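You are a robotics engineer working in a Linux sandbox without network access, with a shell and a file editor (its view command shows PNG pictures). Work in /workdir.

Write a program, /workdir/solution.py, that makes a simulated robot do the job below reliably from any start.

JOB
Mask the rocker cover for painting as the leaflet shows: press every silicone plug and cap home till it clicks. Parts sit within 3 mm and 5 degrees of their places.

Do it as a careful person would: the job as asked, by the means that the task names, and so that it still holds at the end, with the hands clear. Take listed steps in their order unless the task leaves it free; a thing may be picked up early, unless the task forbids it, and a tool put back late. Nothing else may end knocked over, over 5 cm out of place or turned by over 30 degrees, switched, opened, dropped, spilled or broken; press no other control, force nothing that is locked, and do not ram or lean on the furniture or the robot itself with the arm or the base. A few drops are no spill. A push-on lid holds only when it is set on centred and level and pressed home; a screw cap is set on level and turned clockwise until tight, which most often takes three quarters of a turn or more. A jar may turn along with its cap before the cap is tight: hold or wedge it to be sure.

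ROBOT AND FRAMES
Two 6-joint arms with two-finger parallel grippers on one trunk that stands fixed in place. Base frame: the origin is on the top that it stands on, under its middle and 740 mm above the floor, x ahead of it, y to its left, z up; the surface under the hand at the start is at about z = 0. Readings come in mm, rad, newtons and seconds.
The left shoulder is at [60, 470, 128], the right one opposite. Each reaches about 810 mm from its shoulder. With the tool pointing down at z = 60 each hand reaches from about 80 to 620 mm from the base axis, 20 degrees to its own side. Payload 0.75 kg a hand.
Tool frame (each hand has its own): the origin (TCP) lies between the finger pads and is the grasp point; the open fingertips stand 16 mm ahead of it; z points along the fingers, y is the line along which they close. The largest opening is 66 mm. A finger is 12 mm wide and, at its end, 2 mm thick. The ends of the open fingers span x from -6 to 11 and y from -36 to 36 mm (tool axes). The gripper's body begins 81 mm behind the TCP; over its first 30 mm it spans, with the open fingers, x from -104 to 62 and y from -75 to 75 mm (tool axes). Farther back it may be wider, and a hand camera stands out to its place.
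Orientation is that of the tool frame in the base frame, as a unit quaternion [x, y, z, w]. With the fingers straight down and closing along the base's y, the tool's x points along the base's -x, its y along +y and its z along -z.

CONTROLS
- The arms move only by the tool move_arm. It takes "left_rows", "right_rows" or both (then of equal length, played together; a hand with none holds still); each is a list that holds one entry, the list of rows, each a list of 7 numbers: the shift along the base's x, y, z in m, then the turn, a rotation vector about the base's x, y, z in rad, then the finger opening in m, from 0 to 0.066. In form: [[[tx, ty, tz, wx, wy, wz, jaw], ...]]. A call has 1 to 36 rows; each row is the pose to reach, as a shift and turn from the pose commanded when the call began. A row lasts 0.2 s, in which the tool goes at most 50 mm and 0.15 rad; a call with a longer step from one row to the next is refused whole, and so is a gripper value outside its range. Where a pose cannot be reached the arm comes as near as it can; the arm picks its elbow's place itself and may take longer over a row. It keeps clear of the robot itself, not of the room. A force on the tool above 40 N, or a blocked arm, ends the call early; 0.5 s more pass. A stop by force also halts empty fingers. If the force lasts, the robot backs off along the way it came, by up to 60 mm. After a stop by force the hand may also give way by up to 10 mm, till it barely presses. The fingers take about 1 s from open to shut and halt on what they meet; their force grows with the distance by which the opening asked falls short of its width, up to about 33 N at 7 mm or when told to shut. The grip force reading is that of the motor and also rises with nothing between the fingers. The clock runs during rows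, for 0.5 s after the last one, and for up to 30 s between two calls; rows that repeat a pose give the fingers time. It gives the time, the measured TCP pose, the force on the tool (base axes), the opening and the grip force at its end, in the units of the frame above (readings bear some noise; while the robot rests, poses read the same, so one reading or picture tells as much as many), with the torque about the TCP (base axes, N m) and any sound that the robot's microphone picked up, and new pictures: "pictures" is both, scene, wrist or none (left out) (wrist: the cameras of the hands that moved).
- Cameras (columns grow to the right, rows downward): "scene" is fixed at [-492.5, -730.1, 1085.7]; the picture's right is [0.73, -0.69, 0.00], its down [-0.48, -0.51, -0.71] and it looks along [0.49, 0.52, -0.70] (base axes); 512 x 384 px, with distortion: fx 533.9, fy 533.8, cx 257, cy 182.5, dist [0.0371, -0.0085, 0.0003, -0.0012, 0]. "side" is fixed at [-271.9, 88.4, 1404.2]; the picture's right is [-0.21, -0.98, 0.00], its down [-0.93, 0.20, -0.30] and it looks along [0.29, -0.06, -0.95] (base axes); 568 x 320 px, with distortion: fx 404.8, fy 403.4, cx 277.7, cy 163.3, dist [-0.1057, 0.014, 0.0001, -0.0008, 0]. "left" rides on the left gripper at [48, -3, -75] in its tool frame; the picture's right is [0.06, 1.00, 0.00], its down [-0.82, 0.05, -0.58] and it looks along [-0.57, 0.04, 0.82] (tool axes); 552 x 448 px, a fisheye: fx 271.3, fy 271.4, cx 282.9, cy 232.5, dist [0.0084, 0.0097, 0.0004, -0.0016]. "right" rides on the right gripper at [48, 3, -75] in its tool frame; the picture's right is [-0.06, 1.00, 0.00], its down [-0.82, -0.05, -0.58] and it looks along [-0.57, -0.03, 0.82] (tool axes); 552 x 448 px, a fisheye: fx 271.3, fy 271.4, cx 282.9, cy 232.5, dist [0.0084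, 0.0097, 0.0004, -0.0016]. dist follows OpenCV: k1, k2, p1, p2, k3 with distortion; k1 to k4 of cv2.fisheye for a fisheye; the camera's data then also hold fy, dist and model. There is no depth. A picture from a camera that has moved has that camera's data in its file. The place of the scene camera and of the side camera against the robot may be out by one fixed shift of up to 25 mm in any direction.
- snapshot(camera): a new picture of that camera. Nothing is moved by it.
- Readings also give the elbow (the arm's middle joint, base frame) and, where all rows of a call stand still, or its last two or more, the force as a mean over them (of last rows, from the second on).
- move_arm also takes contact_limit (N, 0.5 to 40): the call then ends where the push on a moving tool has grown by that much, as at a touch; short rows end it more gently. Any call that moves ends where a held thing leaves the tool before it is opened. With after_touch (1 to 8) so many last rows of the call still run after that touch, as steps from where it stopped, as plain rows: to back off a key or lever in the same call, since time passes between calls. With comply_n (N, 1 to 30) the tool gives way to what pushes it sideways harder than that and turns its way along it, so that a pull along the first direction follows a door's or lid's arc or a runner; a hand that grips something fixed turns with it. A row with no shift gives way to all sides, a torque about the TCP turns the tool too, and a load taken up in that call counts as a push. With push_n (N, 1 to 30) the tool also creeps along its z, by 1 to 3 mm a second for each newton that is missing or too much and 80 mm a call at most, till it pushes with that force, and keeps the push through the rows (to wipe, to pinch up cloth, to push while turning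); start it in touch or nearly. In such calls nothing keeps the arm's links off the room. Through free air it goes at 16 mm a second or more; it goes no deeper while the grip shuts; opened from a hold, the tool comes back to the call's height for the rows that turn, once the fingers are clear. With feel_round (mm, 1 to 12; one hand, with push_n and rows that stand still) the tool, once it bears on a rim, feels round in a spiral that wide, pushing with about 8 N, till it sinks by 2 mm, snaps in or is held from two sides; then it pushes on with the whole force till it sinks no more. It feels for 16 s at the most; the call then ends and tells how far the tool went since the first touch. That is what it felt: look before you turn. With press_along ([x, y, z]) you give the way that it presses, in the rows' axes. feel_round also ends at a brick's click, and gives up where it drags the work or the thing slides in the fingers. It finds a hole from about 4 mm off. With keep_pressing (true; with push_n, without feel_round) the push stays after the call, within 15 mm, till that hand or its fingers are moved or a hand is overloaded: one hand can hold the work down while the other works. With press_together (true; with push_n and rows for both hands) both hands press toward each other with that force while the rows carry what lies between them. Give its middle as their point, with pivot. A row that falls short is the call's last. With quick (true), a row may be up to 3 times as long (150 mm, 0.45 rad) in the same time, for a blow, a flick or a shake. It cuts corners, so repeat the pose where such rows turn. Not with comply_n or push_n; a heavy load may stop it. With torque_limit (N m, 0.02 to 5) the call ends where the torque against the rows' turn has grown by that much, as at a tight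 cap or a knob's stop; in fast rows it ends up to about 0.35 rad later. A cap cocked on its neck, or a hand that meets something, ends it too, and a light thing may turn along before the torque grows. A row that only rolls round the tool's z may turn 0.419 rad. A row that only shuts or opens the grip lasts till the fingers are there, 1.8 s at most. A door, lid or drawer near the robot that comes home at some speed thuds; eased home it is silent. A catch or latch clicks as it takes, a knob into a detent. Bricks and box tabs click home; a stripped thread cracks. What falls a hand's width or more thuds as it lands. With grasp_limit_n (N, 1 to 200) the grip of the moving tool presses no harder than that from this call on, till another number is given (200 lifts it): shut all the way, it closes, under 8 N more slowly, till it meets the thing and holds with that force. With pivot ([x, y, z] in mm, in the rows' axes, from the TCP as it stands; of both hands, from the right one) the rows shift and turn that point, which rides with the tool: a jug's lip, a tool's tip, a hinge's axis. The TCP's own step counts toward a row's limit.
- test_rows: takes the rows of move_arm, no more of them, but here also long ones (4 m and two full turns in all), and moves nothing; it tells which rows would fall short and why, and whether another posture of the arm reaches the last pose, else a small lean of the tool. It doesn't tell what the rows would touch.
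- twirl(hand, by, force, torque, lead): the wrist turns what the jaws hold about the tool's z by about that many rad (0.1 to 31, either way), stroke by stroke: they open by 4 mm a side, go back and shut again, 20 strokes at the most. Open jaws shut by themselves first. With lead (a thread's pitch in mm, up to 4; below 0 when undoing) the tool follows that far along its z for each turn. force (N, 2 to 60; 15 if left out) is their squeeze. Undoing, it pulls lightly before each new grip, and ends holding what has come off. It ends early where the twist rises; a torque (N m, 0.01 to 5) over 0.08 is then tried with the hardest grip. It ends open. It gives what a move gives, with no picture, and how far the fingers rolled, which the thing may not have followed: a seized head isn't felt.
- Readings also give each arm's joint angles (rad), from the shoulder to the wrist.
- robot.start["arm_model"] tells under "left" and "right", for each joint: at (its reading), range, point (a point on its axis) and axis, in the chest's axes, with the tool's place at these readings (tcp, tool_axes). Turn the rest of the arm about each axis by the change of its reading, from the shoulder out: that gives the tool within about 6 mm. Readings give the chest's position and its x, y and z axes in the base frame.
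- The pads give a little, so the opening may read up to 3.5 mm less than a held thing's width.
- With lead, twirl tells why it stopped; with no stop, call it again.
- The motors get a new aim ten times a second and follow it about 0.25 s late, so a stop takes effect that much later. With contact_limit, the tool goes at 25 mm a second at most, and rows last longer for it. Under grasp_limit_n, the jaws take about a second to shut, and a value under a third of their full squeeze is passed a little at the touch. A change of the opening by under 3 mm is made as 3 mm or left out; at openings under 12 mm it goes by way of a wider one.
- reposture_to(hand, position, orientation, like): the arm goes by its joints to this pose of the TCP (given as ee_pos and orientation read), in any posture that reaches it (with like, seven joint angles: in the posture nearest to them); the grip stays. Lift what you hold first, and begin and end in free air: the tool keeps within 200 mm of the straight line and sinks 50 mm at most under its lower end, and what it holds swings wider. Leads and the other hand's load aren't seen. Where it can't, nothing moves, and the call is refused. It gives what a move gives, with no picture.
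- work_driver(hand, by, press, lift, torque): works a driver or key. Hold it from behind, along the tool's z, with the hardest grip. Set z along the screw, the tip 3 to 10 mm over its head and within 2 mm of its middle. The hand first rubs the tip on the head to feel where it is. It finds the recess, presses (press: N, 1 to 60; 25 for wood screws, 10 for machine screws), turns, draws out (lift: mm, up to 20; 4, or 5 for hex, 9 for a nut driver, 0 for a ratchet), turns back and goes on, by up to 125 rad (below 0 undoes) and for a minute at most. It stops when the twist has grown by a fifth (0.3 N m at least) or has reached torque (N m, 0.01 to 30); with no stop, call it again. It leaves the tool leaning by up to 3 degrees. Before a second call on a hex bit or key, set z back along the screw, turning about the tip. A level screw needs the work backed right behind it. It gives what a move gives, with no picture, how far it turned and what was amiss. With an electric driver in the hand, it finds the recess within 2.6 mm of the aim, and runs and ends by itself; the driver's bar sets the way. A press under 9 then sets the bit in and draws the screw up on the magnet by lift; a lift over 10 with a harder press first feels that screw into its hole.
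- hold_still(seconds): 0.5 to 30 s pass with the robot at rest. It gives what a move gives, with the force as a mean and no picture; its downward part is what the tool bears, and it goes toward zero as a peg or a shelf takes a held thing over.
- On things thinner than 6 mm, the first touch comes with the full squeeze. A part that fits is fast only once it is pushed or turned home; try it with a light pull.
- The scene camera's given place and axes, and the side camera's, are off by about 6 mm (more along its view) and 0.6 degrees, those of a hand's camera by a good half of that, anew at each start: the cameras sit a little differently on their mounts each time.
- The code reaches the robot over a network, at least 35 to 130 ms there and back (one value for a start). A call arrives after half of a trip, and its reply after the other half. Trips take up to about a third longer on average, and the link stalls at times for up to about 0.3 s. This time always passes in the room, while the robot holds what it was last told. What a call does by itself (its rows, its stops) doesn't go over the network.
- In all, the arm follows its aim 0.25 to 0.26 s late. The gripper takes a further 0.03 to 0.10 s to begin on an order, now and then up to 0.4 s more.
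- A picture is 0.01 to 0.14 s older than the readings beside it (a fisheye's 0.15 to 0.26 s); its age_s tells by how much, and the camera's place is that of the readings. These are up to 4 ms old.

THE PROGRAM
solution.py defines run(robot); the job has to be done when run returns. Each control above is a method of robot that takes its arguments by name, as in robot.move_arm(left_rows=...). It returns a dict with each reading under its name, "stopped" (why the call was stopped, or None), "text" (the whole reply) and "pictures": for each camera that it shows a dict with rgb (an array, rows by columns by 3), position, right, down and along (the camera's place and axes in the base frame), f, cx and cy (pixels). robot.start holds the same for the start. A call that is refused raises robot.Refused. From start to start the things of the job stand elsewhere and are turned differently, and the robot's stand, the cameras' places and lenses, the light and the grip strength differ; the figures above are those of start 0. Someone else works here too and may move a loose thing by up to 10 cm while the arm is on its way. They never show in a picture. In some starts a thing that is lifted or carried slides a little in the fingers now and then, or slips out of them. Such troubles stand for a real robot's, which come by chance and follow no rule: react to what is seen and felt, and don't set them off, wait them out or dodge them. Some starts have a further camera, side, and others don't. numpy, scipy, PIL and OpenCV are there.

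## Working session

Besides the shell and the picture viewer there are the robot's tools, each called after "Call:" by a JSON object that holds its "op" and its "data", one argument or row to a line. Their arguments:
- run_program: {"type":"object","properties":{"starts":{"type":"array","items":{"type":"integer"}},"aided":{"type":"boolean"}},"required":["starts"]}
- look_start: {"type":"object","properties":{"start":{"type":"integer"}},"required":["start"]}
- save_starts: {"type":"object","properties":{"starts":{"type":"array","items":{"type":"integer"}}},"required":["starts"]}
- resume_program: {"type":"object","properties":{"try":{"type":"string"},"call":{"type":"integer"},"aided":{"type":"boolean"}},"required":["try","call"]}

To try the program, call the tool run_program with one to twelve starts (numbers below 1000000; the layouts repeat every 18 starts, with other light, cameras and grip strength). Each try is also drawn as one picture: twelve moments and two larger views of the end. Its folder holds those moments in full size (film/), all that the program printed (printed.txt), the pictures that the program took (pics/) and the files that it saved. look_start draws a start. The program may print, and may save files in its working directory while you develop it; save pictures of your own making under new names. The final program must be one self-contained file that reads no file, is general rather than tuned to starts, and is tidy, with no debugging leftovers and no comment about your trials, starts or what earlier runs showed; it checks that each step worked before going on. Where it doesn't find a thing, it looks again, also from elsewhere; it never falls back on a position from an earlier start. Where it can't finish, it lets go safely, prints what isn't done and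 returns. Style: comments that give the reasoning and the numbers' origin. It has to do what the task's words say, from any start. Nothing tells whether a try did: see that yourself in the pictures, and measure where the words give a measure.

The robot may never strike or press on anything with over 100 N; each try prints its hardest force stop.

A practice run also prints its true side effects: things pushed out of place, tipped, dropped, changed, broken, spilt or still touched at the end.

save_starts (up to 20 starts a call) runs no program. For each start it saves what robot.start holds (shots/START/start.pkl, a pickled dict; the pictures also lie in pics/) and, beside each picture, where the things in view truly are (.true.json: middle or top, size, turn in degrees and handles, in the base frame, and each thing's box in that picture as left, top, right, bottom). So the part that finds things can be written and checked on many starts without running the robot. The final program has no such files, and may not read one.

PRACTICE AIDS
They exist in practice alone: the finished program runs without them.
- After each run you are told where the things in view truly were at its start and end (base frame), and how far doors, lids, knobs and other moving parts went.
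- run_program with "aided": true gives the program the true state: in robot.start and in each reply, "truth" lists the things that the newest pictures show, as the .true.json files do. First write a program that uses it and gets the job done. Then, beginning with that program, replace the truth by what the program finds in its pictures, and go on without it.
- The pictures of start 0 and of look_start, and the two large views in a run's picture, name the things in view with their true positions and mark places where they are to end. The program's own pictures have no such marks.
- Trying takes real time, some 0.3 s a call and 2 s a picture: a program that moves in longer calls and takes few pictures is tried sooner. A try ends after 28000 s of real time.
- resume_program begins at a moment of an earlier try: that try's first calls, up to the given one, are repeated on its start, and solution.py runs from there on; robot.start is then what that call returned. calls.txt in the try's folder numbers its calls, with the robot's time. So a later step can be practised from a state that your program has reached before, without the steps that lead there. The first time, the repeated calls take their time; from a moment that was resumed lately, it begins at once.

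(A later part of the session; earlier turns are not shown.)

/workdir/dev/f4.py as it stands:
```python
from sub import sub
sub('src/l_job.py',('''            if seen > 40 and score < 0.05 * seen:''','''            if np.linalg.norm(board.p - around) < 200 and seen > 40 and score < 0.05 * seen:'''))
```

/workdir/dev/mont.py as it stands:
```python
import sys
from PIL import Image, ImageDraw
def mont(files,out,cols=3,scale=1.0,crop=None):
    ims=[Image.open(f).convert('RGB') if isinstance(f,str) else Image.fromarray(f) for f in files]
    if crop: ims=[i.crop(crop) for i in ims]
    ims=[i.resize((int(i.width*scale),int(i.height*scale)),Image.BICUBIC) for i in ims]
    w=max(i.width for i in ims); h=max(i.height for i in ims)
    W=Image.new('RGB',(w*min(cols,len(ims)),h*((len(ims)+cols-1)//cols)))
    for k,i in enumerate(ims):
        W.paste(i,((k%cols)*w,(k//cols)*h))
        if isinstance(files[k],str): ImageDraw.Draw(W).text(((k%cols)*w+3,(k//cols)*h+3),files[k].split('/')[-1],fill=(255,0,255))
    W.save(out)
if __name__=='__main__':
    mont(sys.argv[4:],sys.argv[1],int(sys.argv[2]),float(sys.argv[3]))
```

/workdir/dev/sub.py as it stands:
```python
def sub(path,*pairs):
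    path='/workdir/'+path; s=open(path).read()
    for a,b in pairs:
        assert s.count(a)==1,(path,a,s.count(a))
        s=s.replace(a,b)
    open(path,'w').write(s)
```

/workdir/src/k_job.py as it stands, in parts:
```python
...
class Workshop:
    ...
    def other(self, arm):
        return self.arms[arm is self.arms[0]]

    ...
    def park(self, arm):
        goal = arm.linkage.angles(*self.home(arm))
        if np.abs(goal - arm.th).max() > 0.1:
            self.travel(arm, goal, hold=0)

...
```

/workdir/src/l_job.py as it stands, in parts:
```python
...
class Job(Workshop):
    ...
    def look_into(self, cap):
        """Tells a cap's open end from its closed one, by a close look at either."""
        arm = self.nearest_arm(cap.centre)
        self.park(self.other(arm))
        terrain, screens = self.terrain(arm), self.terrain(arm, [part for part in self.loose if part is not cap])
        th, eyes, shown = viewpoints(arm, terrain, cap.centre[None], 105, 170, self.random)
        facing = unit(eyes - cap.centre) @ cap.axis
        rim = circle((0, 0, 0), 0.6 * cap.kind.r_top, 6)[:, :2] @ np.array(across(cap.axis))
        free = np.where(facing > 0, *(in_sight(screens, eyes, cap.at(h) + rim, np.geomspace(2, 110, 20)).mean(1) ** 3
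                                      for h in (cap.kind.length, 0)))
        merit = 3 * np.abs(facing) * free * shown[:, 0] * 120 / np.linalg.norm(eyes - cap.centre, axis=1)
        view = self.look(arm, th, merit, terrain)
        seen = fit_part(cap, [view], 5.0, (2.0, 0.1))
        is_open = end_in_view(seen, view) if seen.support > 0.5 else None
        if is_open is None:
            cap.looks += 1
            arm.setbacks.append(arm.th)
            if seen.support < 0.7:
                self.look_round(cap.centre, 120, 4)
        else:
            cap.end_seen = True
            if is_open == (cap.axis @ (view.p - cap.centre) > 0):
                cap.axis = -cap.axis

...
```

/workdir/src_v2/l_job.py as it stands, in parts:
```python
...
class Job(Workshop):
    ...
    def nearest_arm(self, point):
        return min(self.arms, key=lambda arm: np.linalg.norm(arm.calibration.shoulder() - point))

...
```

```bash
cd /workdir; cat src/i_look.py src/f_world.py src/e_arm.py
```

```text
# ---------------------------------------------------------------------------
# Choosing where to look from
# ---------------------------------------------------------------------------
def in_sight(terrain, eyes, targets, steps=(8, 15, 25, 40, 60, 85, 120)):
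    """For each eye and target, whether the line between them clears what stands about."""
    rays = unit(eyes[..., None, :] - targets)
    points = targets[:, None] + rays[..., None, :] * np.array(steps)[:, None]
    return terrain.gap(points, 0) > 0


def viewpoints(arm, terrain, targets, nearest, farthest, random):
    """Clear postures in which the hand's camera faces the targets.  Returns them,
    the camera's places, and which targets each has in the part of the picture that
    the open fingers leave free: a band before their tips, and the gap between them."""
    n = 3000
    R = hand_axes(random.uniform(-np.pi, np.pi, n), random.uniform(-0.7, 1.1, n))
    ray = unit(np.c_[-np.tan(random.uniform(0.05, 0.6, n)), random.uniform(-0.25, 0.25, n), np.ones(n)])
    eyes = targets[random.integers(len(targets), size=n)] - apply(R, ray) * random.uniform(nearest, farthest, (n, 1))
    th = arm.calibration.angles(R, eyes - R @ arm.calibration.mount[1])
    good = np.flatnonzero(strain(arm, th) < 0.6)
    good = good[terrain.travel_gap(arm, th[good]) > 0]
    local = unit(targets - eyes[good, None]) @ R[good]
    bearing, aside = np.arctan2(-local[..., 0], local[..., 2]), np.abs(local[..., 1])
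    return th[good], eyes[good], (bearing > -0.1) & np.where(bearing < 0.38, aside < 0.62, (bearing < 0.9) & (aside < 0.24))


def sight_information(eyes, targets, shown):
    """What a picture tells about each target's place: much across the line of sight
    and nothing along it, falling with the square of the distance (1 at 200 mm)."""
    rays = eyes[..., None, :] - targets
    weight = shown * 200.0 ** 2 / (rays ** 2).sum(-1)
    rays = unit(rays)
    return weight[..., None, None] * (np.eye(3) - rays[..., :, None] * rays[..., None, :])


def steep_enough(eyes, targets):
    """From under 35 degrees, parts hide one another; the worth of a view rises up to 55."""
    return np.clip((unit(eyes[..., None, :] - targets)[..., 2] - 0.55) / 0.27, 0, 1)
# ---------------------------------------------------------------------------
# Room to move.  The cover and the boards slide at a few newtons, too little for
# a force stop, so every motion is checked against a map beforehand.
# ---------------------------------------------------------------------------
# The hand behind the fingers as boxes in the tool frame, from side pictures and from
# the data sheet: camera (two), finger rail, bracket opposite the camera (two), wrist.
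HAND_BOXES = (((20, -13, -98), (53, 13, -72)), ((20, -13, -98), (63, 13, -82)),
              ((-16, -76, -104), (16, 76, -75)),
              ((-106, -24, -140), (-20, 24, -97)), ((-85, -22, -97), (-60, 22, -87)),
              ((-35, -28, -225), (25, 28, -104)))
# A finger's cross-sections: z, then from x to x and from y to y (outward from its tip).
FINGER_SECTIONS = np.array([[17.5, -3.5, 7.5, 0, 2.2], [-35, -22, 18, 5, 25],
                            [-48, -27, 28, 6.5, 27], [-75, -22, 20, 6.5, 30]])
ARM_RADIUS = 30.0


def box_points(low, high, spacing, faces):
    """Points of a box that lie on so many of its faces: 1 gives its surface, 2 its edges."""
    axes = [np.linspace(a, b, int(np.ceil((b - a) / spacing)) + 1) for a, b in zip(low, high)]
    grid = np.stack(np.meshgrid(*axes), -1).reshape(-1, 3)
    return grid[((grid == low) | (grid == high)).sum(1) >= faces]


def finger_points(faces):
    """The same for one finger, dense at its tip, where the obstacles are small."""
    points = []
    for z in (17.5, 15, 12, 8, 3, -3, -10, -18, -26, -35, -48, -62):
        x0, x1, y0, y1 = (np.interp(-z, -FINGER_SECTIONS[:, 0], c) for c in FINGER_SECTIONS.T[1:])
        points.append(box_points((x0, y0, z), (x1, y1, z), 2.8 + 0.15 * (17.5 - z), faces + 1))
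    return np.concatenate(points)


HAND_POINTS = np.concatenate([box_points(low, high, 15, 1) for low, high in HAND_BOXES])
HAND_EDGES = np.concatenate([box_points(low, high, 24, 2) for low, high in HAND_BOXES])
FINGER_POINTS, FINGER_RIDGES = finger_points(1), finger_points(2)


class Terrain:
    """The height of whatever stands on the bench, on a grid of 1 mm.  What is clear
    on such a map is also clear all the way up, so the hands come and go from above."""
    CORNER, CELLS = np.array([-480, -700]), np.array([1000, 1400])

    def __init__(self, solids):
        height = np.zeros(self.CELLS[::-1], np.float32)
        for points in sorted(solids, key=lambda s: s[:, 2].max()):
            outline = cv2.convexHull(np.round(points[:, :2] - self.CORNER).astype(np.int32))
            cv2.fillConvexPoly(height, outline, float(points[:, 2].max()))
        self.maps = {0: height}

    def height(self, points, margin=0):
        """The greatest height within `margin` mm of each point."""
        if margin not in self.maps:
            radius = min(margin, 4)
            disc = cv2.getStructuringElement(cv2.MORPH_ELLIPSE, (2 * radius + 1,) * 2)
            self.maps[margin] = cv2.dilate(self.maps[0], disc, iterations=margin // radius)
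        cells = np.clip((points[..., :2] - self.CORNER + 0.5).astype(int), 0, self.CELLS - 1)
        return self.maps[margin][cells[..., 1], cells[..., 0]]

    def gap(self, points, margin):
        return (points[..., 2] - self.height(points, margin)).min(-1)

    def finger_gap(self, R, p, jaw, margin):
        return self.gap(placed(np.concatenate(both_fingers(FINGER_POINTS, jaw), -2), R, p), margin)

    def hand_gap(self, R, p):
        return self.gap(placed(HAND_POINTS, R, p), 12)

    def forearm_gap(self, arm, th):
        R, p = arm.calibration.tool(th)
        wrist, t = p - R[..., 2] * arm.linkage.hand, np.linspace(0, 1, 8)[:, None]
        return self.gap(arm.calibration.elbow(th)[..., None, :] * t + wrist[..., None, :] * (1 - t), 44) - ARM_RADIUS

    def travel_gap(self, arm, th, margin=28):
        """Room under the whole arm beyond what a quick move needs: it strays by up
        to 15 mm, and a held part stands out up to 30 mm from the fingertips."""
        R, p = arm.calibration.tool(th)
        hand = np.concatenate([HAND_EDGES, *both_fingers(FINGER_RIDGES, JAW_OPEN)])
        tips = placed(np.array([[x, y, 16.0] for x in (-8, 12) for y in (-25, 0, 25)]), R, p)
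        return np.minimum.reduce([self.gap(placed(hand, R, p), margin) - 15, self.gap(tips, margin) - 45,
                                  self.forearm_gap(arm, th) - 15, own_gap(arm, th, JAW_OPEN) - 6])


def own_gap(arm, th, jaw):
    """Room between the hand and the arm's own foot, as the robot reckons it when it cuts a
    move short.  By test_rows, it takes the foot for a drum of radius 121 mm and height
    90 mm, with flats 107 mm to either side."""
    R, p = arm.linkage.pose(th)
    gaps = []
    for points in (HAND_EDGES, *both_fingers(FINGER_RIDGES, jaw)):
        x, y, z = np.moveaxis(placed(points, R, p - arm.linkage.shoulder * [1, 1, 0]), -1, 0)
        gaps.append(np.maximum.reduce([np.hypot(x, y) - 121, np.abs(y) - 107, z - 90]).min(-1))
    return np.minimum.reduce(gaps)


def arm_solids(arm, th):
    """The hand and the links of an arm that is in the other's way."""
    R, p = arm.calibration.tool(th)
    fingers = np.concatenate(both_fingers(FINGER_POINTS, JAW_OPEN))
    solids = [placed(points, R, p) for points in [fingers] + [corners(*box) for box in HAND_BOXES]]
    joints = (p - R[:, 2] * arm.linkage.hand, arm.calibration.elbow(th), arm.calibration.shoulder())
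    for a, b in zip(joints, joints[1:]):
        solids.append(np.r_[circle(a, ARM_RADIUS), circle(b, ARM_RADIUS)] + ARM_RADIUS * UP)
    return solids


def strain(arm, th):
    """How awkward postures are: 0 for easy ones, infinite for those that won't do.
    Near a straight wrist or elbow, small errors of the aim swing the joints widely.
    By test_rows, the robot keeps its first joint within 1.34 rad inward and 1.12 rad outward.
    An arm that folds up leans back, and its elbow must keep 25 mm from the side wall,
    on which a switch or a clipboard hangs at that height."""
    limits = arm.linkage.limits
    room = np.minimum(th - limits[:, 0], limits[:, 1] - th).min(-1) - 0.08
    wrist, elbow = th[..., 4] - 0.22, th[..., 2] - 0.5
    swing = 4 * (1.21 - np.abs(np.sign(arm.linkage.shoulder[1]) * th[..., 0] + 0.11))
    wall = (arm.wall_y - 25 - arm.calibration.elbow_side(th)) / 25
    margins = (room, wrist, elbow, swing, wall)
    with np.errstate(invalid="ignore"):
        cost = sum(np.maximum(0, 1 - margin / 0.35) ** 2 for margin in margins)
        cost = cost + sum(2.5 * np.exp(-((th - setback) ** 2).sum(-1) / 0.35 ** 2) for setback in arm.setbacks)
        return np.where(np.minimum.reduce(margins) > 0, cost, np.inf)


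def way_up(arm, terrain, R, p, jaw=45.0):
    """Joint angles from this pose up to where the arm may travel, or None.  Close by the
    arm's foot, straight up would fold it too far; there the way slants outward after 20 mm."""
    heights = np.arange(0, 200, 10.0)[:, None]
    outward = np.maximum(0, heights - 20) * unit((p - arm.calibration.shoulder()) * [1, 1, 0])
    for slope in (0, 0.4, 0.8, 1.2):
        way = p + heights * UP + slope * outward
        th = arm.calibration.angles(R, way)
        own = own_gap(arm, th, jaw)
        good = np.isfinite(strain(arm, th)) & (own > min(own[0] - 1, 8))
        good[0] = True
        if slope:
            good[3:] &= np.minimum(terrain.finger_gap(R, way, jaw, 8), terrain.hand_gap(R, way))[3:] > 3
        th = th[np.logical_and.accumulate(good)]
        free = np.flatnonzero(terrain.travel_gap(arm, th) > 2) if np.isfinite(th).all() else []
        if len(free):
            return th[:free[0] + 1]
    return None


def route(arm, terrain, start, goal):
    """A clear path between two postures, straight in the joints or by way of a third.
    Close by an end that is itself cramped, a narrower margin must do."""
    t, ends = np.linspace(0, 1, 20)[1:-1, None], np.array([start, goal])
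    cramped, least = ends[terrain.travel_gap(arm, ends) < 3], min(0, terrain.travel_gap(arm, ends, 8).min() - 3)
    random = np.random.default_rng(0)
    for spread in (0, 0.1, 0.2, 0.3, 0.5, 0.5, 0.7):
        noise = random.normal(0, spread, (60 if spread else 1, 6)) * [1, 1, 1, 0.7, 1, 1.5]
        vias = (start + goal) / 2 + noise - [0, spread, 0, 0, 0, 0]      # leaning back lifts the hand
        vias = vias[np.isfinite(strain(arm, vias))][:, None]
        if len(vias):
            paths = np.concatenate([start + t * (vias - start), vias, vias + t * (goal - vias)], 1)
            paths = paths[np.isfinite(strain(arm, paths[:, 3 + int(12 * spread):])).all(1)]     # it may begin strained
            gaps, by_end = terrain.travel_gap(arm, paths), (np.abs(paths[..., None, :] - cramped).max(-1) < 0.25).any(-1)
            gaps[by_end] = terrain.travel_gap(arm, paths[by_end], 8) - least
            clear = paths[gaps.min(1) >= 0]
            if len(clear):
                length = np.linalg.norm(np.diff(arm.linkage.pose(clear)[1], axis=1), axis=-1).sum(1)
                return np.array([clear[length.argmin(), len(t)], goal])
    return None
# ---------------------------------------------------------------------------
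# Moving an arm
# ---------------------------------------------------------------------------
# How hard each joint pulls toward its aim, N m per rad, measured by pressing on the bench.
STIFFNESS = np.array([115.0, 170.0, 350.0, 25.0, 57.0, 10.0])
JAW_OPEN = 66.0
# Limits of the squeeze in N.  The full one flattens a hollow cap so that its pin won't go in.
GENTLE_GRIP, FULL_GRIP = 6, 200
PAD = np.array([2.0, 0.0, 13.0])       # the point between the pads' ends at which parts are held
FINGERTIP = np.array([6.0, 0.0, 17.5])     # the lowest edge of the shut fingers when they lean a little


class Arm:
    """Moves one arm along paths of joint readings.  Every move leads each joint by
    its friction and ends by taking that lead back, so that the arm stops where it
    should, doesn't creep, and needs no record of what it was told before."""

    def __init__(self, robot, side):
        self.robot, self.side = robot, side
        self.linkage = Linkage(robot.start["arm_model"][side], robot.start["chest position"])
        self.calibration = Calibration(self.linkage)
        self.clicked = False       # whether a part has been heard to snap home
        self.jaw_aim = JAW_OPEN
        self.wall_y = np.inf       # where the room's side wall is, if this arm can reach it
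        self.gains = 1.0           # its camera's white balance
        self.setbacks = []         # postures in which something went wrong
        self.read(robot.start)

    def read(self, reply):
        self.reply = reply
        self.th = np.array(reply[f"{self.side}_joint angles"])[JOINTS] * self.linkage.sign
        self.jaw = reply[f"{self.side}_grip_width"]
        self.clicked |= "snap" in reply["text"]
        if f"{self.side} upper arm leant" in reply["text"]:
            self.wall_y -= 5

    def holding(self):
        return self.jaw_aim == 0 and self.jaw > 4 and "left the tool" not in (self.reply.get("stopped") or "")

    def pose(self):
        return self.calibration.tool(self.th)

    def band(self, th):
        """How far (rad) friction keeps each joint behind its aim, whichever way it turns.
        Measured by swinging the joints to and fro; the shoulder's grows with the weight it bears."""
        return np.hypot([1.2, 10.5, 4.5, 2.3, 2.7, 0.8], [0, 1.7, 0, 0, 0, 0] * self.linkage.weight_torque(th)) / 1000

    def strides(self, path):
        """The length of each step in mm, a turn counting as 300 mm a radian."""
        R, p = self.linkage.pose(path)
        return np.maximum(np.linalg.norm(np.diff(p, axis=0), axis=1), 300 * np.linalg.norm(turn_between(R[1:], R[:-1]), axis=1))

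    def cut_up(self, path, step):
        """Points along the path, at most `step` apart."""
        fine = np.concatenate([np.linspace(a, b, 12, endpoint=False) for a, b in zip(path, path[1:])] + [path[-1:]])
        way = np.r_[0, np.cumsum(self.strides(fine) + 1e-6)]
        at = np.linspace(0, way[-1], int(way[-1] / step) + 2)
        return np.stack([np.interp(at, way, joint) for joint in fine.T], 1)

    def rows(self, aims, origin):
        (R0, p0), (R, p) = self.linkage.pose(origin), self.linkage.pose(np.array(aims))
        turns = turn_between(R, R0)
        for k in range(1, len(turns)):                  # past half a turn, go on the same way round
            beyond = turns[k] - 2 * np.pi * unit(turns[k])
            turns[k] = min(turns[k], beyond, key=lambda t: np.linalg.norm(t - turns[k - 1]))
        rows = np.c_[(p - p0) / 1000, turns, np.full(len(p), self.jaw_aim / 1000)]
        return {f"{self.side}_rows": [rows.tolist()]}

    def can_reach(self, path):
        try:
            return np.isfinite(path).all() and "every row is in reach" in self.robot.test_rows(**self.rows(path, self.th))["text"]
        except self.robot.Refused:
            return False

    def play(self, aims, origin=None, picture=False, **options):
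        """Sends joint aims as rows, 20 to a call so that no call turns by over 180 degrees."""
        origin = self.th if origin is None else origin
        aims = np.vstack([origin, aims])
        long = np.flatnonzero(self.strides(aims) > 40)       # a row may go 50 mm and 0.15 rad
        aims = np.insert(aims, long + 1, (aims[long] + aims[long + 1]) / 2, 0)[1:]
        for k in range(0, len(aims), 20):
            chunk = aims[k:k + 20]
            if picture and k + 20 >= len(aims):
                options["pictures"] = "wrist"
            try:
                self.read(self.robot.move_arm(**self.rows(chunk, origin), **options))
            except self.robot.Refused as refusal:
                raise Trouble(f"a move was refused: {refusal}")
            if self.reply["stopped"] or "out of reach" in self.reply["text"]:
                return False
            origin = chunk[-1]
        return True

    def move(self, path, step=30.0, hold=2, picture=False):
        path = self.cut_up(np.vstack([self.th, path]), step)
        aims = path[1:] + self.band(path[1:]) * np.clip(np.diff(path, axis=0) * len(path) / 1.5e-3, -1, 1)
        if not self.play([*aims, *[aims[-1]] * hold, path[-1]], picture=picture):
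            if "left the tool" not in (self.reply["stopped"] or ""):
                self.setbacks.append(path[-1])
            raise Trouble(f"the {self.side} arm was held up: {self.reply['stopped'] or 'out of reach'}")

    def line(self, R, p):
        """Postures along the straight way to a pose."""
        R0, p0 = self.pose()
        t = np.linspace(0, 1, int(np.linalg.norm(p - p0) / 10) + 2)[1:, None]
        path = self.calibration.angles(turn(t * turn_between(R, R0)) @ R0, p0 + t * (p - p0))
        if not np.isfinite(path).all():
            raise Trouble(f"the {self.side} arm cannot reach")
        return path

    def miss(self, R, p, point=PAD):
        """How far a point of the tool is from where it would be in that pose."""
        R0, p0 = self.pose()
        return p + R @ point - p0 - R0 @ point

    def reach(self, R, p, point=PAD, tolerance=0.8, step=8.0):
        """Goes straight to a pose and corrects the miss, which is about a millimetre a move.
        A small sideways miss is taken out by the wrist, which has the least friction.
        Returns False if something under the hand keeps it from getting there."""
        self.move(self.line(R, p), step)
        short = 0
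        for _ in range(4):
            miss = self.miss(R, p, point)
            LOG_MISS(self, R, p, point)
            short = short + 1 if miss[2] < -3 else 0
            if short == 2:
                return False
            if np.linalg.norm(miss[:2]) > 2 or abs(miss[2]) > 2 * tolerance + 0.5:
                self.move(self.line(R, p))
            elif np.linalg.norm(miss[:2]) > tolerance:
                jac = self.linkage.jacobian(self.th, point)[:, 3:]
                swing = np.linalg.lstsq(np.r_[jac[:2], 30 * jac[3:]], np.r_[miss[:2], 0, 0, 0], rcond=None)[0]
                self.move([self.th + np.r_[0, 0, 0, swing]])
            else:
                break
        return True

    def grip(self, opening, force=FULL_GRIP):
        self.jaw_aim = min(opening, JAW_OPEN)
        self.play([self.th] * 2, grasp_limit_n=force)

    def press(self, R, p, point, pushes):
        """Goes down to this pose and pushes till a click is heard.  Returns False if the fingers slid on past it.
        Each push is a force (N, on top of what friction lets pass) and a shift sideways (x, y).
        The joints are springs, so each is led by the torque that a straight push asks of it;
        aiming the tool lower instead would skew the push and drag the cover.  Under the push
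        a part tends to keel over, so each mm of sideways miss is met with 1.5 N more."""
        path = self.cut_up(np.vstack([self.th, self.line(R, p)]), 2.5)
        aims = path[1:] + self.band(path[1:]) * np.clip((path[-1] - path[0]) / 1.5e-3, -1, 1)
        to_world = self.pose()[0] @ self.linkage.pose(self.th)[0].T
        give = to_world @ self.linkage.jacobian(path[-1], point)[:3] / 1000 / STIFFNESS
        going, aim, aside = self.play(aims), aims[-1], np.zeros(2)
        goal = p
        LOG_PRESS(self, 0, R, p, point)
        for force, *shift in pushes:
            miss = self.miss(R, goal, point)
            if self.clicked or not going or miss[2] > 3 or (miss[2] < -5 and force > 10):      # home, past it, or astray
                break
            aside, goal = np.clip(aside + 1.5 * miss[:2], -8, 8), p + [*shift, 0]
            lead = aims[-1] - path[-1] + np.r_[aside, -force] @ give
            ramp = np.linspace(aim, self.calibration.angles(R, goal) + lead, 4)[[1, 2, 3, 3]]
            going, aim = self.play(ramp, aim), ramp[-1]
            LOG_PRESS(self, fm([force, *shift, *aside]), R, p, point)
        borne = going and self.miss(R, p, point)[2] < 3
        if going:
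            self.play(np.linspace(aim, self.th, 5)[1:], aim)
        return borne
```

```bash
cd /workdir; head -3 runs/048_start125/notes.txt | cut -c1-400; cat dev/lib2.py | head -60; cat dev/xl.py | head -80; ls runs/048_start125
```

```text
stock [('yel', np.float64(0.73)), ('red', np.float64(0.82)), ('red', np.float64(0.81)), ('red', np.float64(0.82)), ('blu', np.float64(0.85)), ('blu', np.float64(0.85)), ('blu', np.float64(0.79)), ('blu', np.float64(0.75)), ('ora', np.float64(0.88)), ('ora', np.float64(0.94)), ('gre', np.float64(0.84)), ('gre', np.float64(0.94)), ('gre', np.float64(0.84)), ('gre', np.float64(0.88))] wall 603.680122
  costs [[0.1]]
PICK yel t137 v29 cost 0.1 [-54.1, 317.5, 28.9] az1.00 -> (-44, 120) l - lean 15 sup 0.77 d [-0.3, -0.1, -0.0] str 0
import glob,pickle,sys,time,types
for _f in sorted(glob.glob('/workdir/src/[a-y]_*.py'))+['/workdir/dev/xl.py']: exec(compile(open(_f).read(),_f,'exec'))
from mont import mont
_s=open('/workdir/dev/lib.py').read(); exec(_s[_s.index('def mkview'):_s.index('import time,types')])
KN={k.name:k for k in KINDS}
RUNS=[f'018_start{s}' for s in (18,20,22,25,27,31,35)]
def offline(run,stock=True):
    P,V=load(run); W=Job(types.SimpleNamespace(start=P['start']))
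    for A in W.arms:
        lk=A.linkage; A.calibration.__dict__.update(P['cal'][A.side]); A.calibration.linkage=lk; A.th=lk.angles(*W.home(A))
    for A,v0 in zip(W.arms,(V[1],V[0])): A.gains=white_balance(v0)
    for v in V: v.arm=W.arms[v.side=='right']; v.gains=v.arm.gains; v.contours={}; v.covariance=v.__dict__.get('covariance',CALIBRATED)
    n=max(i for i,v in enumerate(V[:45]) if all(u.side=='right' for u in V[i-9:i+1]) and i>12)+1 if len(V)>45 else len(V)
    W.views=V[:n]; W.corner=make_corner((400,W.arms[0].calibration.shoulder()[1]+110)); W.ev=P.get('ev')
    for b in W.boards: W.locate(b,W.views,(40,40),0.3)
    W.locate(W.leaflet,W.views,(70,150),0.3); W.corner.locate([V[1]],(90,120),0); W.arms[0].wall_y=W.corner.p[1]
    if stock:
        for s,sd in (('left',1),('right',-1)): W.take_stock([v for v in W.views if v.side==s][-7:],np.array([20,sd*300.,15]),300)
    W.surveyed=True
    return W,V
import pickle,time,os,traceback
np.set_printoptions(precision=2,suppress=True,linewidth=190)
LOG=[]; EV=[]; D=np.pi/180; QUIET=False
def LOG_VIEW(v): v.truth=v.arm.reply.get('truth'); v.t=v.arm.reply['t']; v.index=len(LOG); v.R0,v.p0=v.R,v.p; LOG.append(v); [LOG[-12].__dict__.pop(k,0) for k in ('smooth','warmth','colours') if len(LOG)>40]
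def fm(a): return np.round(np.asarray(a,float),1).tolist()
def LOG_NOTE(*a): print('   ',*[x if isinstance(x,str) else np.round(np.asarray(x,float),2) for x in a])
def LOG_FIND(*a): pass
def LOG_COSTS(c): print('  costs',fm(c))
def LOG_END(cap,view,sign,d,u): EV.append(('end',view.index,cap.kind.name,cap.centre,cap.axis,sign,d,u)); print('  end',cap.kind.name[:3],'v%d sup %.2f sign %d facing %.2f dark %.2f uneven %.2f'%(view.index,cap.support,sign,abs(cap.axis@unit(view.p-cap.centre)),d,u))
def LOG_PICK(plan,view,seen,st):
    P=plan.part; EV.append(('pick',view.index,P.kind.name,seen.centre,seen.axis))
    print('PICK',P.kind.name[:3],'t%.0f v%d cost %.1f'%(view.t,view.index,plan.cost),fm(P.centre),'az%.2f'%P.axis[2],'->',plan.place,plan.arm.side[0],plan.taker.side[0] if plan.taker else '-','lean %.0f'%(np.arcsin(-plan.R[2,0])/D),'sup %.2f'%seen.support,'d',fm(seen.centre-P.centre),'str %.0f'%st)
def LOG_MISS(arm,R,p,point=PAD): print('      miss',fm(arm.miss(R,p,point)),'%.1f'%(np.linalg.norm(turn_between(R,arm.pose()[0]))/D))
def LOG_HELD(W,arm,hold,views,fit,home):
    R,p=arm.pose(); g=hold.moved(R,p); EV.append(('held',[v.index for v in views],hold.kind.name,g.centre,g.axis,fit.centre,fit.axis,home,None,[(k.name,xy) for k,xy in W.filled]))
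    print('  held v%d'%views[0].index,[getattr(v,'cover_fit',None) for v in views],'sup',np.round(fit.supports,2),'tip',fm(fit.at(0)-home),'tilt',fm(fit.axis[:2]/D),'chg',fm(fit.at(0)-g.at(0)),fm((fit.axis-g.axis)[:2]/D))
def LOG_PRESS(arm,f,R,p,point): print('      F',f,fm(-arm.miss(R,p,point)),fm(arm.reply[arm.side+'_ft_force']),'%.1f'%arm.jaw,arm.reply['stopped'] or '','SNAP' if 'snap' in arm.reply['text'] else '')
def LOG_BOARDS(W,views):
    o=[]
    for b in W.boards+[W.leaflet]:
        sc,n=b.match(views,b.p[None],np.array([b.yaw]),2.0); o.append('%.0f/%d'%(sc[0],n[0]))
    print('  boards',' '.join(o))
def LOG_PRESSED(W,arm,hold,home,clicked):
    if not clicked: W.measure(arm,hold,home)
def LOG_SEATED(W,views,seen,seated,clicked):
    EV.append(('seated',[v.index for v in views],seen.kind.name,seen.centre,seen.axis))
    print('  SEATED' if clicked else '  NOCLICK','v%d'%views[0].index,[getattr(v,'cover_fit',None) for v in views],np.round(seen.supports,2),fm(seen.centre-seated.centre),fm(seen.axis[:2]/D),'cover',fm(views[1].p-views[1].p0))
def xdump(robot,W):
    keep=lambda v:{k:x for k,x in v.__dict__.items() if k not in('arm','smooth','warmth','colours','contours')}|{'side':v.arm.side}
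    pickle.dump(dict(start=robot.start,log=[keep(v) for v in LOG],ev=EV,moves=MOVES,cal={A.side:A.calibration.__dict__|{'linkage':None} for A in W.arms}),open('log.pkl','wb'))
MOVES=[]
class Spy:
    def __init__(s,r): s.r=r; s.start=r.start; s.Refused=r.Refused; s.snapshot=r.snapshot
    def test_rows(s,**k):
        o=s.r.test_rows(**k)
        if 'every row is in reach' not in o['text']: print('TEST',o['text'][:400])
        return o
    def move_arm(s,**k):
        o=s.r.move_arm(**k); MOVES.append((k,{a:b for a,b in o.items() if a not in('pictures','truth')}))
        if o['stopped'] or 'out of reach' in o['text'] or 'leant' in o['text'] or ('heard' in o['text'] and 'snap' not in o['text']): print('  !!',o['stopped'],[l for l in o['text'].split('\n') if 'heard' in l or 'reach' in l or 'leant' in l])
        return o
calls.txt
film
film.png
log.pkl
notes.txt
pics
printed.txt
solution.py
```

```bash
cd /workdir; cat src/a_base.py src/h_parts.py
```

```text
import itertools
from dataclasses import dataclass, replace
from functools import cached_property

import cv2
import numpy as np
from scipy.linalg import block_diag
from scipy.optimize import linear_sum_assignment
from scipy.spatial import cKDTree
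from scipy.spatial.transform import Rotation

# ---------------------------------------------------------------------------
# The things of the job.  Lengths are in mm.  All places are given in the
# cover's frame: origin under its middle on the bench, x away from the robot,
# y to the left (toward the filler neck), z up.  The sizes were measured in
# calibrated close pictures.
# ---------------------------------------------------------------------------
UP = np.array([0.0, 0.0, 1.0])


@dataclass(frozen=True, eq=False)
class Kind:
    """A sort of part, and the places on the cover that take it."""
    name: str
    cap: bool          # a cap goes over a pin, a plug into a bore
    length: float
    r_tip: float       # radius of the end that goes first
    r_top: float       # radius of the end that is pressed on
    chamfer: float     # of that top end
    hue: tuple         # range of its hue in degrees, and its least saturation
    tint: tuple        # weights of R, G, B that set its colour off from the bench
    r_fit: float       # radius of the bore or of the pin
    r_boss: float      # radius of the boss round the bore, or of the pad under the pin
    z_boss: float      # height of that boss or pad
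    z_mouth: float     # height at which part and place meet: the bore's rim, the pin's end
    z_home: float      # height of the part's tip once it is home
    places: tuple


YELLOW = Kind("yellow filler plug", False, 31.6, 13.6, 18.5, 0.9, (41, 68, 0.47), (0.3, 0.8, -1.5),
              16.0, 20.5, 55.5, 55.5, 44.0, ((-44, 120),))
RED = Kind("red well plug", False, 31.6, 9.5, 14.4, 0.9, (-20, 12, 0.40), (1.0, -1.6, 0.2),
           12.0, 16.5, 55.3, 55.3, 44.0, ((0, 80), (0, 0), (0, -80)))
BLUE = Kind("blue thread plug", False, 29.5, 3.5, 7.7, 1.2, (205, 240, 0.33), (-1.0, -0.3, 1.1),
            5.4, 10.0, 54.4, 54.4, 44.0, ((0, -132), (-48, -120), (-48, -40), (-48, 40)))
ORANGE = Kind("orange stub cap", True, 26.0, 9.1, 9.1, 2.3, (14, 40, 0.55), (1.2, -0.4, -1.6),
              5.55, 10.1, 46.4, 67.0, 47.0, ((48, -85), (48, -130)))
GREEN = Kind("green stud cap", True, 23.4, 5.9, 5.9, 1.8, (85, 155, 0.25), (-1.1, 1.5, -0.4),
             2.75, 7.1, 46.4, 64.0, 47.0, ((50, 122), (4, 134), (48, 45), (48, -35)))
KINDS = (YELLOW, RED, BLUE, ORANGE, GREEN)      # the order of the leaflet's steps 2 to 6
PLACES = [(kind, xy) for kind in KINDS for xy in kind.places]
FLANGE = np.array([86.0, 170.0, 4.5])           # half width, half length, height
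DECK = np.array([73.0, 157.0, 46.0])            # the same of the cover's raised body


# ---------------------------------------------------------------------------
# Small geometry
# ---------------------------------------------------------------------------
def unit(v):
    return v / (np.linalg.norm(v, axis=-1, keepdims=True) + 1e-12)


def turn(rotvec):
    return Rotation.from_rotvec(rotvec).as_matrix()


def turn_between(R_to, R_from):
    """Rotation vector, in the outer frame, that takes R_from to R_to."""
    return Rotation.from_matrix(R_to @ np.swapaxes(R_from, -1, -2)).as_rotvec()


def about(axis, angle):
    """Rotations by the given angles about the x (0), y (1) or z (2) axis."""
    c, s = np.cos(angle), np.sin(angle)
    i, j = (axis + 1) % 3, (axis + 2) % 3
    R = np.zeros(np.shape(angle) + (3, 3))
    R[..., axis, axis] = 1
    R[..., i, i] = R[..., j, j] = c
    R[..., j, i], R[..., i, j] = s, -s
    return R


def apply(R, v):
    return np.einsum("...ij,...j->...i", R, v)


def across(axis):
    """Two unit vectors square to the axis and to each other."""
    u = unit(np.cross(axis, np.eye(3)[np.argmin(np.abs(axis))]))
    return u, np.cross(axis, u)


def corners(low, high):
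    return np.array(list(itertools.product(*zip(low, high))), float)


def circle(centre, radius, count=16):
    a = np.arange(count) * 2 * np.pi / count
    return np.asarray(centre, float) + radius * np.c_[np.cos(a), np.sin(a), 0 * a]


def placed(points, R, p):
    """Points given in a moving frame, for one pose of it or for each of many."""
    return points @ np.swapaxes(R, -1, -2) + p[..., None, :]


def hand_axes(heading, lean):
    """Tool axes of a hand whose camera looks toward `heading`.  With no lean the
    fingers point straight down; a positive lean swings them toward the heading,
    which lowers the camera, and a negative one lowers the bracket opposite."""
    return about(2, heading) @ about(1, np.pi - lean)


def gauss_newton(residual, x, steps, delta=1e-4):
    """Least squares.  `residual` gives (values, their robust scales); a value
    beyond its scale counts ever less.  Returns x and its information matrix."""
    x = np.array(x, float)
    for _ in range(steps):
        r, scale = residual(x)
        jac = np.stack([(residual(x + e)[0] - r) / delta for e in np.eye(len(x)) * delta], 1)
        w = 1 / (1 + (r / scale) ** 2)
        info = jac.T @ (jac * w[:, None])
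        x -= np.linalg.solve(info + 1e-9 * np.eye(len(x)), jac.T @ (w * r))
    return x, info


def with_prior(values, scale, prior):
    """Joins measured residuals and prior ones, which are never discounted."""
    return (np.r_[values, prior],
            np.r_[np.broadcast_to(scale, len(values)), np.full(len(prior), np.inf)])


# ---------------------------------------------------------------------------
# The plugs and caps: found by colour, and measured by their outlines
# ---------------------------------------------------------------------------
@dataclass(eq=False)
class Part:
    kind: Kind
    centre: np.ndarray
    axis: np.ndarray               # from the tip to the top; UP once it is seated
    support: float = 0.0           # the share of its outline that the pictures bore out
    failures: int = 0              # how often it could not be taken
    relaid: int = 0                # how often it was laid down again
    tries: int = 0                 # how often it was brought to a place
    tamps: int = 0                 # how often it was pushed on with the fingertips
    looks: int = 0                 # how often a close look at a cap's end has told nothing
    end_seen: bool = False         # whether a close look has told a cap's open end

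    def in_doubt(self):
        """A cap has the same outline either way round."""
        return self.kind.cap and not self.end_seen

    def at(self, height):
        """The point on its axis this far from the tip."""
        return self.centre + (height - self.kind.length / 2) * self.axis

    def outline(self):
        kind = self.kind
        ring = circle((0, 0, 0), 1.008, 20)[:, :2] @ np.array(across(self.axis))
        profile = ((0, kind.r_tip), (kind.length - kind.chamfer, kind.r_top), (kind.length, kind.r_top - kind.chamfer))
        return np.concatenate([self.at(height) + radius * ring for height, radius in profile])

    def distance(self, points):
        """Roughly how far points lie outside it."""
        along = (points - self.centre) @ self.axis
        aside = np.linalg.norm(points - self.centre - along[..., None] * self.axis, axis=-1)
        radius = np.interp(along / self.kind.length, (-0.5, 0.5), (self.kind.r_tip, self.kind.r_top))
        return np.maximum(np.abs(along) - self.kind.length / 2, aside - radius)

    def moved(self, R, p):
        return replace(self, centre=R @ self.centre + p, axis=R @ self.axis)


def at_rest(part, ground, angle=0.07, height=2.5):
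    """Pictures leave a part's tilt and height open by a few degrees and a millimetre.  If
    it is that near to standing or lying on level ground, then that is what it does."""
    kind, rise = part.kind, np.arcsin(np.clip(part.axis[2], -1, 1))
    for rest in (np.pi / 2, -np.pi / 2, np.arctan2(kind.r_top - kind.r_tip, kind.length)):
        if abs(rise - rest) < angle:
            part = replace(part, axis=np.r_[unit(part.axis[:2]) * np.cos(rest), np.sin(rest)])
    above = part.outline()[:, 2].min() - np.median(ground.height(part.outline()))
    return replace(part, centre=part.centre - above * UP) if abs(above) < height else part


def silhouette(outline, eye):
    """The corners of a convex body's outline as seen from the eye, relative to the eye."""
    local = outline - eye
    ahead = unit(local.mean(0))
    flat = local @ np.array(across(ahead)).T / (local @ ahead)[:, None]
    return local[cv2.convexHull(flat.astype(np.float32), returnPoints=False)[:, 0]]


def outline_errors(part, outline, eye, rays, outward):
    """How far (mm) each ray passes outside the part, the direction in which it does,
    the point of the part that it grazes, and whether the two outlines run alike there."""
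    a = silhouette(outline, eye)
    b = np.roll(a, -1, 0)
    normals = unit(np.cross(a, b))
    normals *= -np.sign(normals @ (part.centre - eye))[:, None]
    side = (rays @ normals.T).argmax(1)
    a, b, normals = a[side], b[side], normals[side]
    off_a, off_b = (v - rays * (v * rays).sum(1)[:, None] for v in (a, b))
    t = (off_a * (off_a - off_b)).sum(1) / (((off_a - off_b) ** 2).sum(1) + 1e-9)
    grazed = a + np.clip(t, 0, 1)[:, None] * (b - a)
    errors = (rays * normals).sum(1) * np.linalg.norm(grazed, axis=1)
    return errors, normals, grazed + eye, (outward * normals).sum(1) > 0.75


def fit_part(guess, views, reach=6.0, spread=(20.0, 1.0), steps=8):
    """Moves the guess onto the outlines in the views; `reach` is how far off it may be,
    and `spread` (mm, rad) how firmly it is held to.  Each view may be a little off, too.
    Errors inward count least, as whatever hides a part makes its outline smaller."""
    part = replace(guess)
    size = np.hypot(part.kind.length / 2, part.kind.r_top) + 1.5 * reach
    data = []
    for view in views:
        rays, outward = view.contour(part.kind)
        near = rays @ unit(part.centre - view.p) > np.cos(size / np.linalg.norm(part.centre - view.p))
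        data.append((rays[near], outward[near], np.linalg.norm(part.centre - view.p) / view.focal[0]))
    x = np.zeros(6 + 3 * len(views))
    prior = np.linalg.inv(block_diag(np.diag(np.repeat(spread, 3) ** 2), *[view.doubt(part.centre) for view in views]))
    matched = np.zeros(len(views))
    for scale in np.geomspace(reach, 0.4, steps):
        normal, pull, outline = prior.copy(), prior @ x, part.outline()
        for k, (view, (rays, outward, pixel)) in enumerate(zip(views, data)):
            if len(rays) > 5:
                own = 6 + 3 * k + np.arange(3)
                errors, normals, grazed, alike = outline_errors(part, outline, view.p + x[own], rays, outward)
                width = max(scale, 0.6 * pixel) * np.where(errors < 0, 0.7, 1.0)
                weight = alike / (1 + (errors / width) ** 2) ** 2 / (pixel + 0.5 * scale) ** 2
                jac = np.c_[-normals, np.cross(normals, grazed - part.centre), normals]
                columns = np.r_[np.arange(6), own]
                normal[np.ix_(columns, columns)] += jac.T @ (jac * weight[:, None])
                pull[columns] += jac.T @ (weight * errors)
                matched[k] = (alike * np.exp(-(errors / (0.9 * pixel + 0.2)) ** 2)).sum() * 1.1 * pixel
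        normal[3:6, 3:6] += 1e4 * np.outer(part.axis, part.axis)       # its roll is of no account
        step = -np.linalg.solve(normal, pull)
        x += step
        part.centre, part.axis = part.centre + step[:3], turn(step[3:6]) @ part.axis
    part.covariance = np.linalg.inv(normal)[:6, :6]
    lengths = np.array([visible_outline(part, view) for view in views])
    part.supports = np.minimum(1, matched / (lengths + 8))
    part.support = np.minimum(matched, lengths).sum() / (lengths.sum() + 8)
    return part


def visible_outline(part, view):
    """The length in mm of the part's outline that no finger hides."""
    a = silhouette(part.outline(), view.p)
    b = np.roll(a, -1, 0)
    points = (a + np.array([0.15, 0.5, 0.85])[:, None, None] * (b - a)).reshape(-1, 3)
    shown = view.shows(points + view.p).reshape(3, -1).mean(0)
    return (shown * np.linalg.norm(np.cross(unit(a), b), axis=1)).sum()


def end_in_view(cap, view):
    """Whether the end of a cap that faces the camera is the open one; None if it can't be
    told.  The closed end is a face that is even to 10 %.  The open one is under half as
    bright within its rim as on it; seen aslant it is up to 0.65, but uneven.  The fit
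    may be a millimetre off, so the rings that sample it are shifted about by that."""
    sign, plane = np.sign(cap.axis @ (view.p - cap.centre)), np.array(across(cap.axis))
    ends = cap.centre + sign * cap.kind.length / 2 * cap.axis + list(itertools.product(np.linspace(-1.2, 1.2, 5), repeat=2)) @ plane
    rings = np.array([0.15, 0.35, 0.5, 0.62, 0.72, 0.82])[:, None, None] * circle((0, 0, 0), cap.kind.r_top)[:, :2] @ plane
    if not view.shows(ends.mean(0) + rings[2]).all():
        return None
    values = np.array([view.sample(view.smooth, view.project(end + rings))[..., np.argmax(cap.kind.tint)] for end in ends])
    darkness = (np.percentile(values[:, :2], 25, (1, 2)) / np.percentile(values[:, 3:].max(1), 25, 1)).min()
    unevenness = (values[:, :3].std((1, 2)) / values[:, :3].mean((1, 2))).min()
    LOG_END(cap, view, sign, darkness, unevenness)
    if darkness < (0.65 if unevenness > 0.11 else 0.5):
        return True
    return False if darkness > 0.63 and unevenness < 0.1 else None


def strangers(view, known, around, radius):
    """The area (mm2) of coloured patches near a point that no known part accounts for."""
    mask = np.zeros_like(view.hidden)
    for part in known:
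        if np.linalg.norm(part.centre - around) < radius + 90:
            view.paint(mask, silhouette(part.outline(), view.p)[::2] + view.p)
    mask = (view.colours > 0) & (cv2.dilate(mask, np.ones((13, 13), np.uint8)) == 0)
    rows, cols = np.nonzero(cv2.morphologyEx(mask.astype(np.uint8), cv2.MORPH_OPEN, np.ones((5, 5), np.uint8)))
    near = np.linalg.norm(view.on_plane(np.c_[cols, rows], around[2]) - around, axis=1) < radius
    return near.sum() * (np.linalg.norm(view.p - around) / view.focal[0]) ** 2


def coloured_cells(kind, views, ground, around, radius):
    """Cells of 3 mm, at resting height above the ground, that show this kind's colour
    in some view; and for each view, whether it speaks for or against each cell.
    It says nothing of a cell behind a finger, another part or the ground."""
    label = KINDS.index(kind) + 1
    cells = [np.array([around + 5 * UP]) / 3]
    for view in views:
        rows, cols = np.nonzero(view.colours[::2, ::2] == label)
        rays = view.rays(2.0 * np.c_[cols, rows])
        rays = rays[rays[:, 2] < -0.2]
        points = view.p + rays * ((np.arange(3, 85, 3.0)[:, None] - view.p[2]) / rays[:, 2])[..., None]
        above = points[..., 2] - ground.height(points)
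        near = np.linalg.norm((points - around)[..., :2], axis=-1) < radius
        cells.append(np.round(points[near & (above > 0) & (above < 38)] / 3))
    cells = 3 * np.unique(np.concatenate(cells), axis=0)[:30000]
    colours = np.array([view.sample(view.colours, view.project(cells)) for view in views])
    clear = np.array([view.shows(cells) & in_sight(ground, view.p, cells) for view in views])
    return cells, colours == label, (colours == 0) & clear


def find_parts(kind, views, ground, around, radius, known=()):
    """The parts of one kind, other than the known ones, within `radius` mm of a point."""
    every, votes, against = coloured_cells(kind, views, ground, around, radius)
    axes = np.r_[circle((0, 0, 0), 1.0, 8), [UP, -UP]]

    def explain(part):
        for view, vote in zip(views, votes):
            mask = np.zeros_like(view.hidden)
            view.paint(mask, silhouette(part.outline(), view.p)[::2] + view.p)
            vote &= view.sample(cv2.dilate(mask, np.ones((7, 7), np.uint8)), view.project(every)) == 0

    parts = []
    for part in known:
        if part.kind is kind:
            explain(part)
    for _ in range(2 * len(kind.places) + 4):
        cells = every[(votes.sum(0) >= 2) & (votes.sum(0) >= 2.3 * against.sum(0))]
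        if len(cells) < 12:
            break
        tree = cKDTree(cells)
        densest = cells[tree.query_ball_point(cells, kind.length / 2, return_length=True).argmax()]
        lump = cells[tree.query_ball_point(densest, 0.75 * kind.length)]
        middle = lump.mean(0)
        showing = sorted((v for v in views if v.shows(middle[None])[0]), key=lambda v: np.linalg.norm(v.p - middle))[:6]
        # A lump may be two parts that touch, so its sides are tried as well as its middle.
        spreads, directions = np.linalg.eigh(np.cov(lump.T) if len(lump) > 3 else np.eye(3))
        seeds = [middle] + [middle + s * np.sqrt(spreads[k]) * directions[:, k] for k in (2, 1) for s in (-1, 1)]
        best = Part(kind, middle, UP)
        for seed in seeds if len(showing) >= 2 else ():
            fits = [fit_part(Part(kind, seed, axis), showing[:4], 8.0) for axis in axes]
            fit = max(fits, key=lambda f: f.support)
            fits = [fit_part(Part(kind, fit.centre, s * fit.axis), showing, 3.0) for s in (1, -1)]
            best = max(fits + [best], key=lambda f: f.support)
            if best.support > 0.68:
                break
        apart = all(part.distance(best.centre) > 0.5 * kind.r_tip for part in [*known, *parts])
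        LOG_FIND(best, len(lump), apart)
        if best.support > 0.42 and apart and best.outline()[:, 2].min() > -5:
            parts.append(best)
            explain(best)
        votes[:, np.linalg.norm(every - densest, axis=1) < 0.3 * kind.length] = False
    return parts
```

```bash
cd /workdir/dev; python - <<'E'
from sub import sub
sub('src/l_job.py',("""        arm = self.nearest_arm(cap.centre)
        self.park(self.other(arm))
        terrain, screens""","""        arm = self.nearest_arm(cap.centre)
        cap.looks += 1
        self.park(self.other(arm))
        terrain, screens"""),("""        if is_open is None:
            cap.looks += 1
""","""        if is_open is None:
"""))
sub('src/h_parts.py',("# how often a close look at a cap's end has told nothing","# how often a close look at a cap's end has been tried"))
E
cat s2.py; grep -n "looks" ../src/*.py
```

```text
from lib2 import *
rows=pickle.load(open('scatter.pkl','rb')); rng=np.random.default_rng(int(sys.argv[2])); K={k.name[:3]:k for k in KINDS}
W,V=offline(sys.argv[1],False); del V
for A in W.arms: A.can_reach=lambda p:True; A.grip=lambda *a:0
print([fm(A.calibration.shoulder()) for A in W.arms],[fm(b.p) for b in W.boards])
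ground=Terrain(W.fixed_solids()); bad=[]; N=int(sys.argv[3]); n=0; costs=[]; tabs={}
while n<N:
    r=rows[rng.integers(len(rows))]; k=K[r[1]]
    if r[4]>26: continue
    c=np.r_[np.array(r[2:4])+rng.normal(0,15,2),50]; a=rng.uniform(0,7); rise=np.arctan2(k.r_top-k.r_tip,k.length)
    P=Part(k,c,np.r_[np.cos(a)*np.cos(rise),np.sin(a)*np.cos(rise),np.sin(rise)],end_seen=True)
    g=ground.height(c); 
    if g not in (0,12): continue
    P.centre[2]-=P.outline()[:,2].min()-g
    surf=np.concatenate([P.at(h)+np.interp(h,(0,k.length),(k.r_tip,k.r_top))*circle((0,0,0),1,12)[:,:2]@np.array(across(P.axis)) for h in np.linspace(0,k.length,8)])
    if (surf[:,2]-ground.height(surf)).min()<-0.3: continue
    n+=1; W.loose=[P]; A=W.nearest_arm(P.centre); best=99
    xy=k.places[-1]
    if k not in tabs: tabs[k]={xy:{B:seating_costs(B,k,W.home_of(k,xy),W.room(B,without=P)) for B in W.arms}}
    for f in (0,4):
        P.failures=f; pl=list(W.plans(A,P,W.room(A).cluttered,tabs[k]))
        if pl: best=pl[0].cost-f; break
    costs.append(best)
    if best>9: bad.append((k.name,P.centre,P.axis,best)); print(k.name[:3],fm(P.centre),np.round(P.axis,2),'%.1f'%best,'to shoulder %.0f'%np.linalg.norm((P.centre-A.calibration.shoulder())[:2]),flush=True)
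print(np.percentile(costs,[25,50,75,90,95,99]),(np.array(costs)>50).mean())
pickle.dump(bad,open('bad_%s.pkl'%sys.argv[1],'wb'))
../src/a_base.py:108:    """Tool axes of a hand whose camera looks toward `heading`.  With no lean the
../src/h_parts.py:14:    looks: int = 0                 # how often a close look at a cap's end has been tried
../src/l_job.py:70:        cap.looks += 1
../src/l_job.py:216:        self.let_go(replace(laid, relaid=laid.relaid + 1, looks=0))
../src/l_job.py:460:        elif doubtful := [cap for cap in self.at_hand(kind) if cap.in_doubt() and cap.looks < 3]:
```

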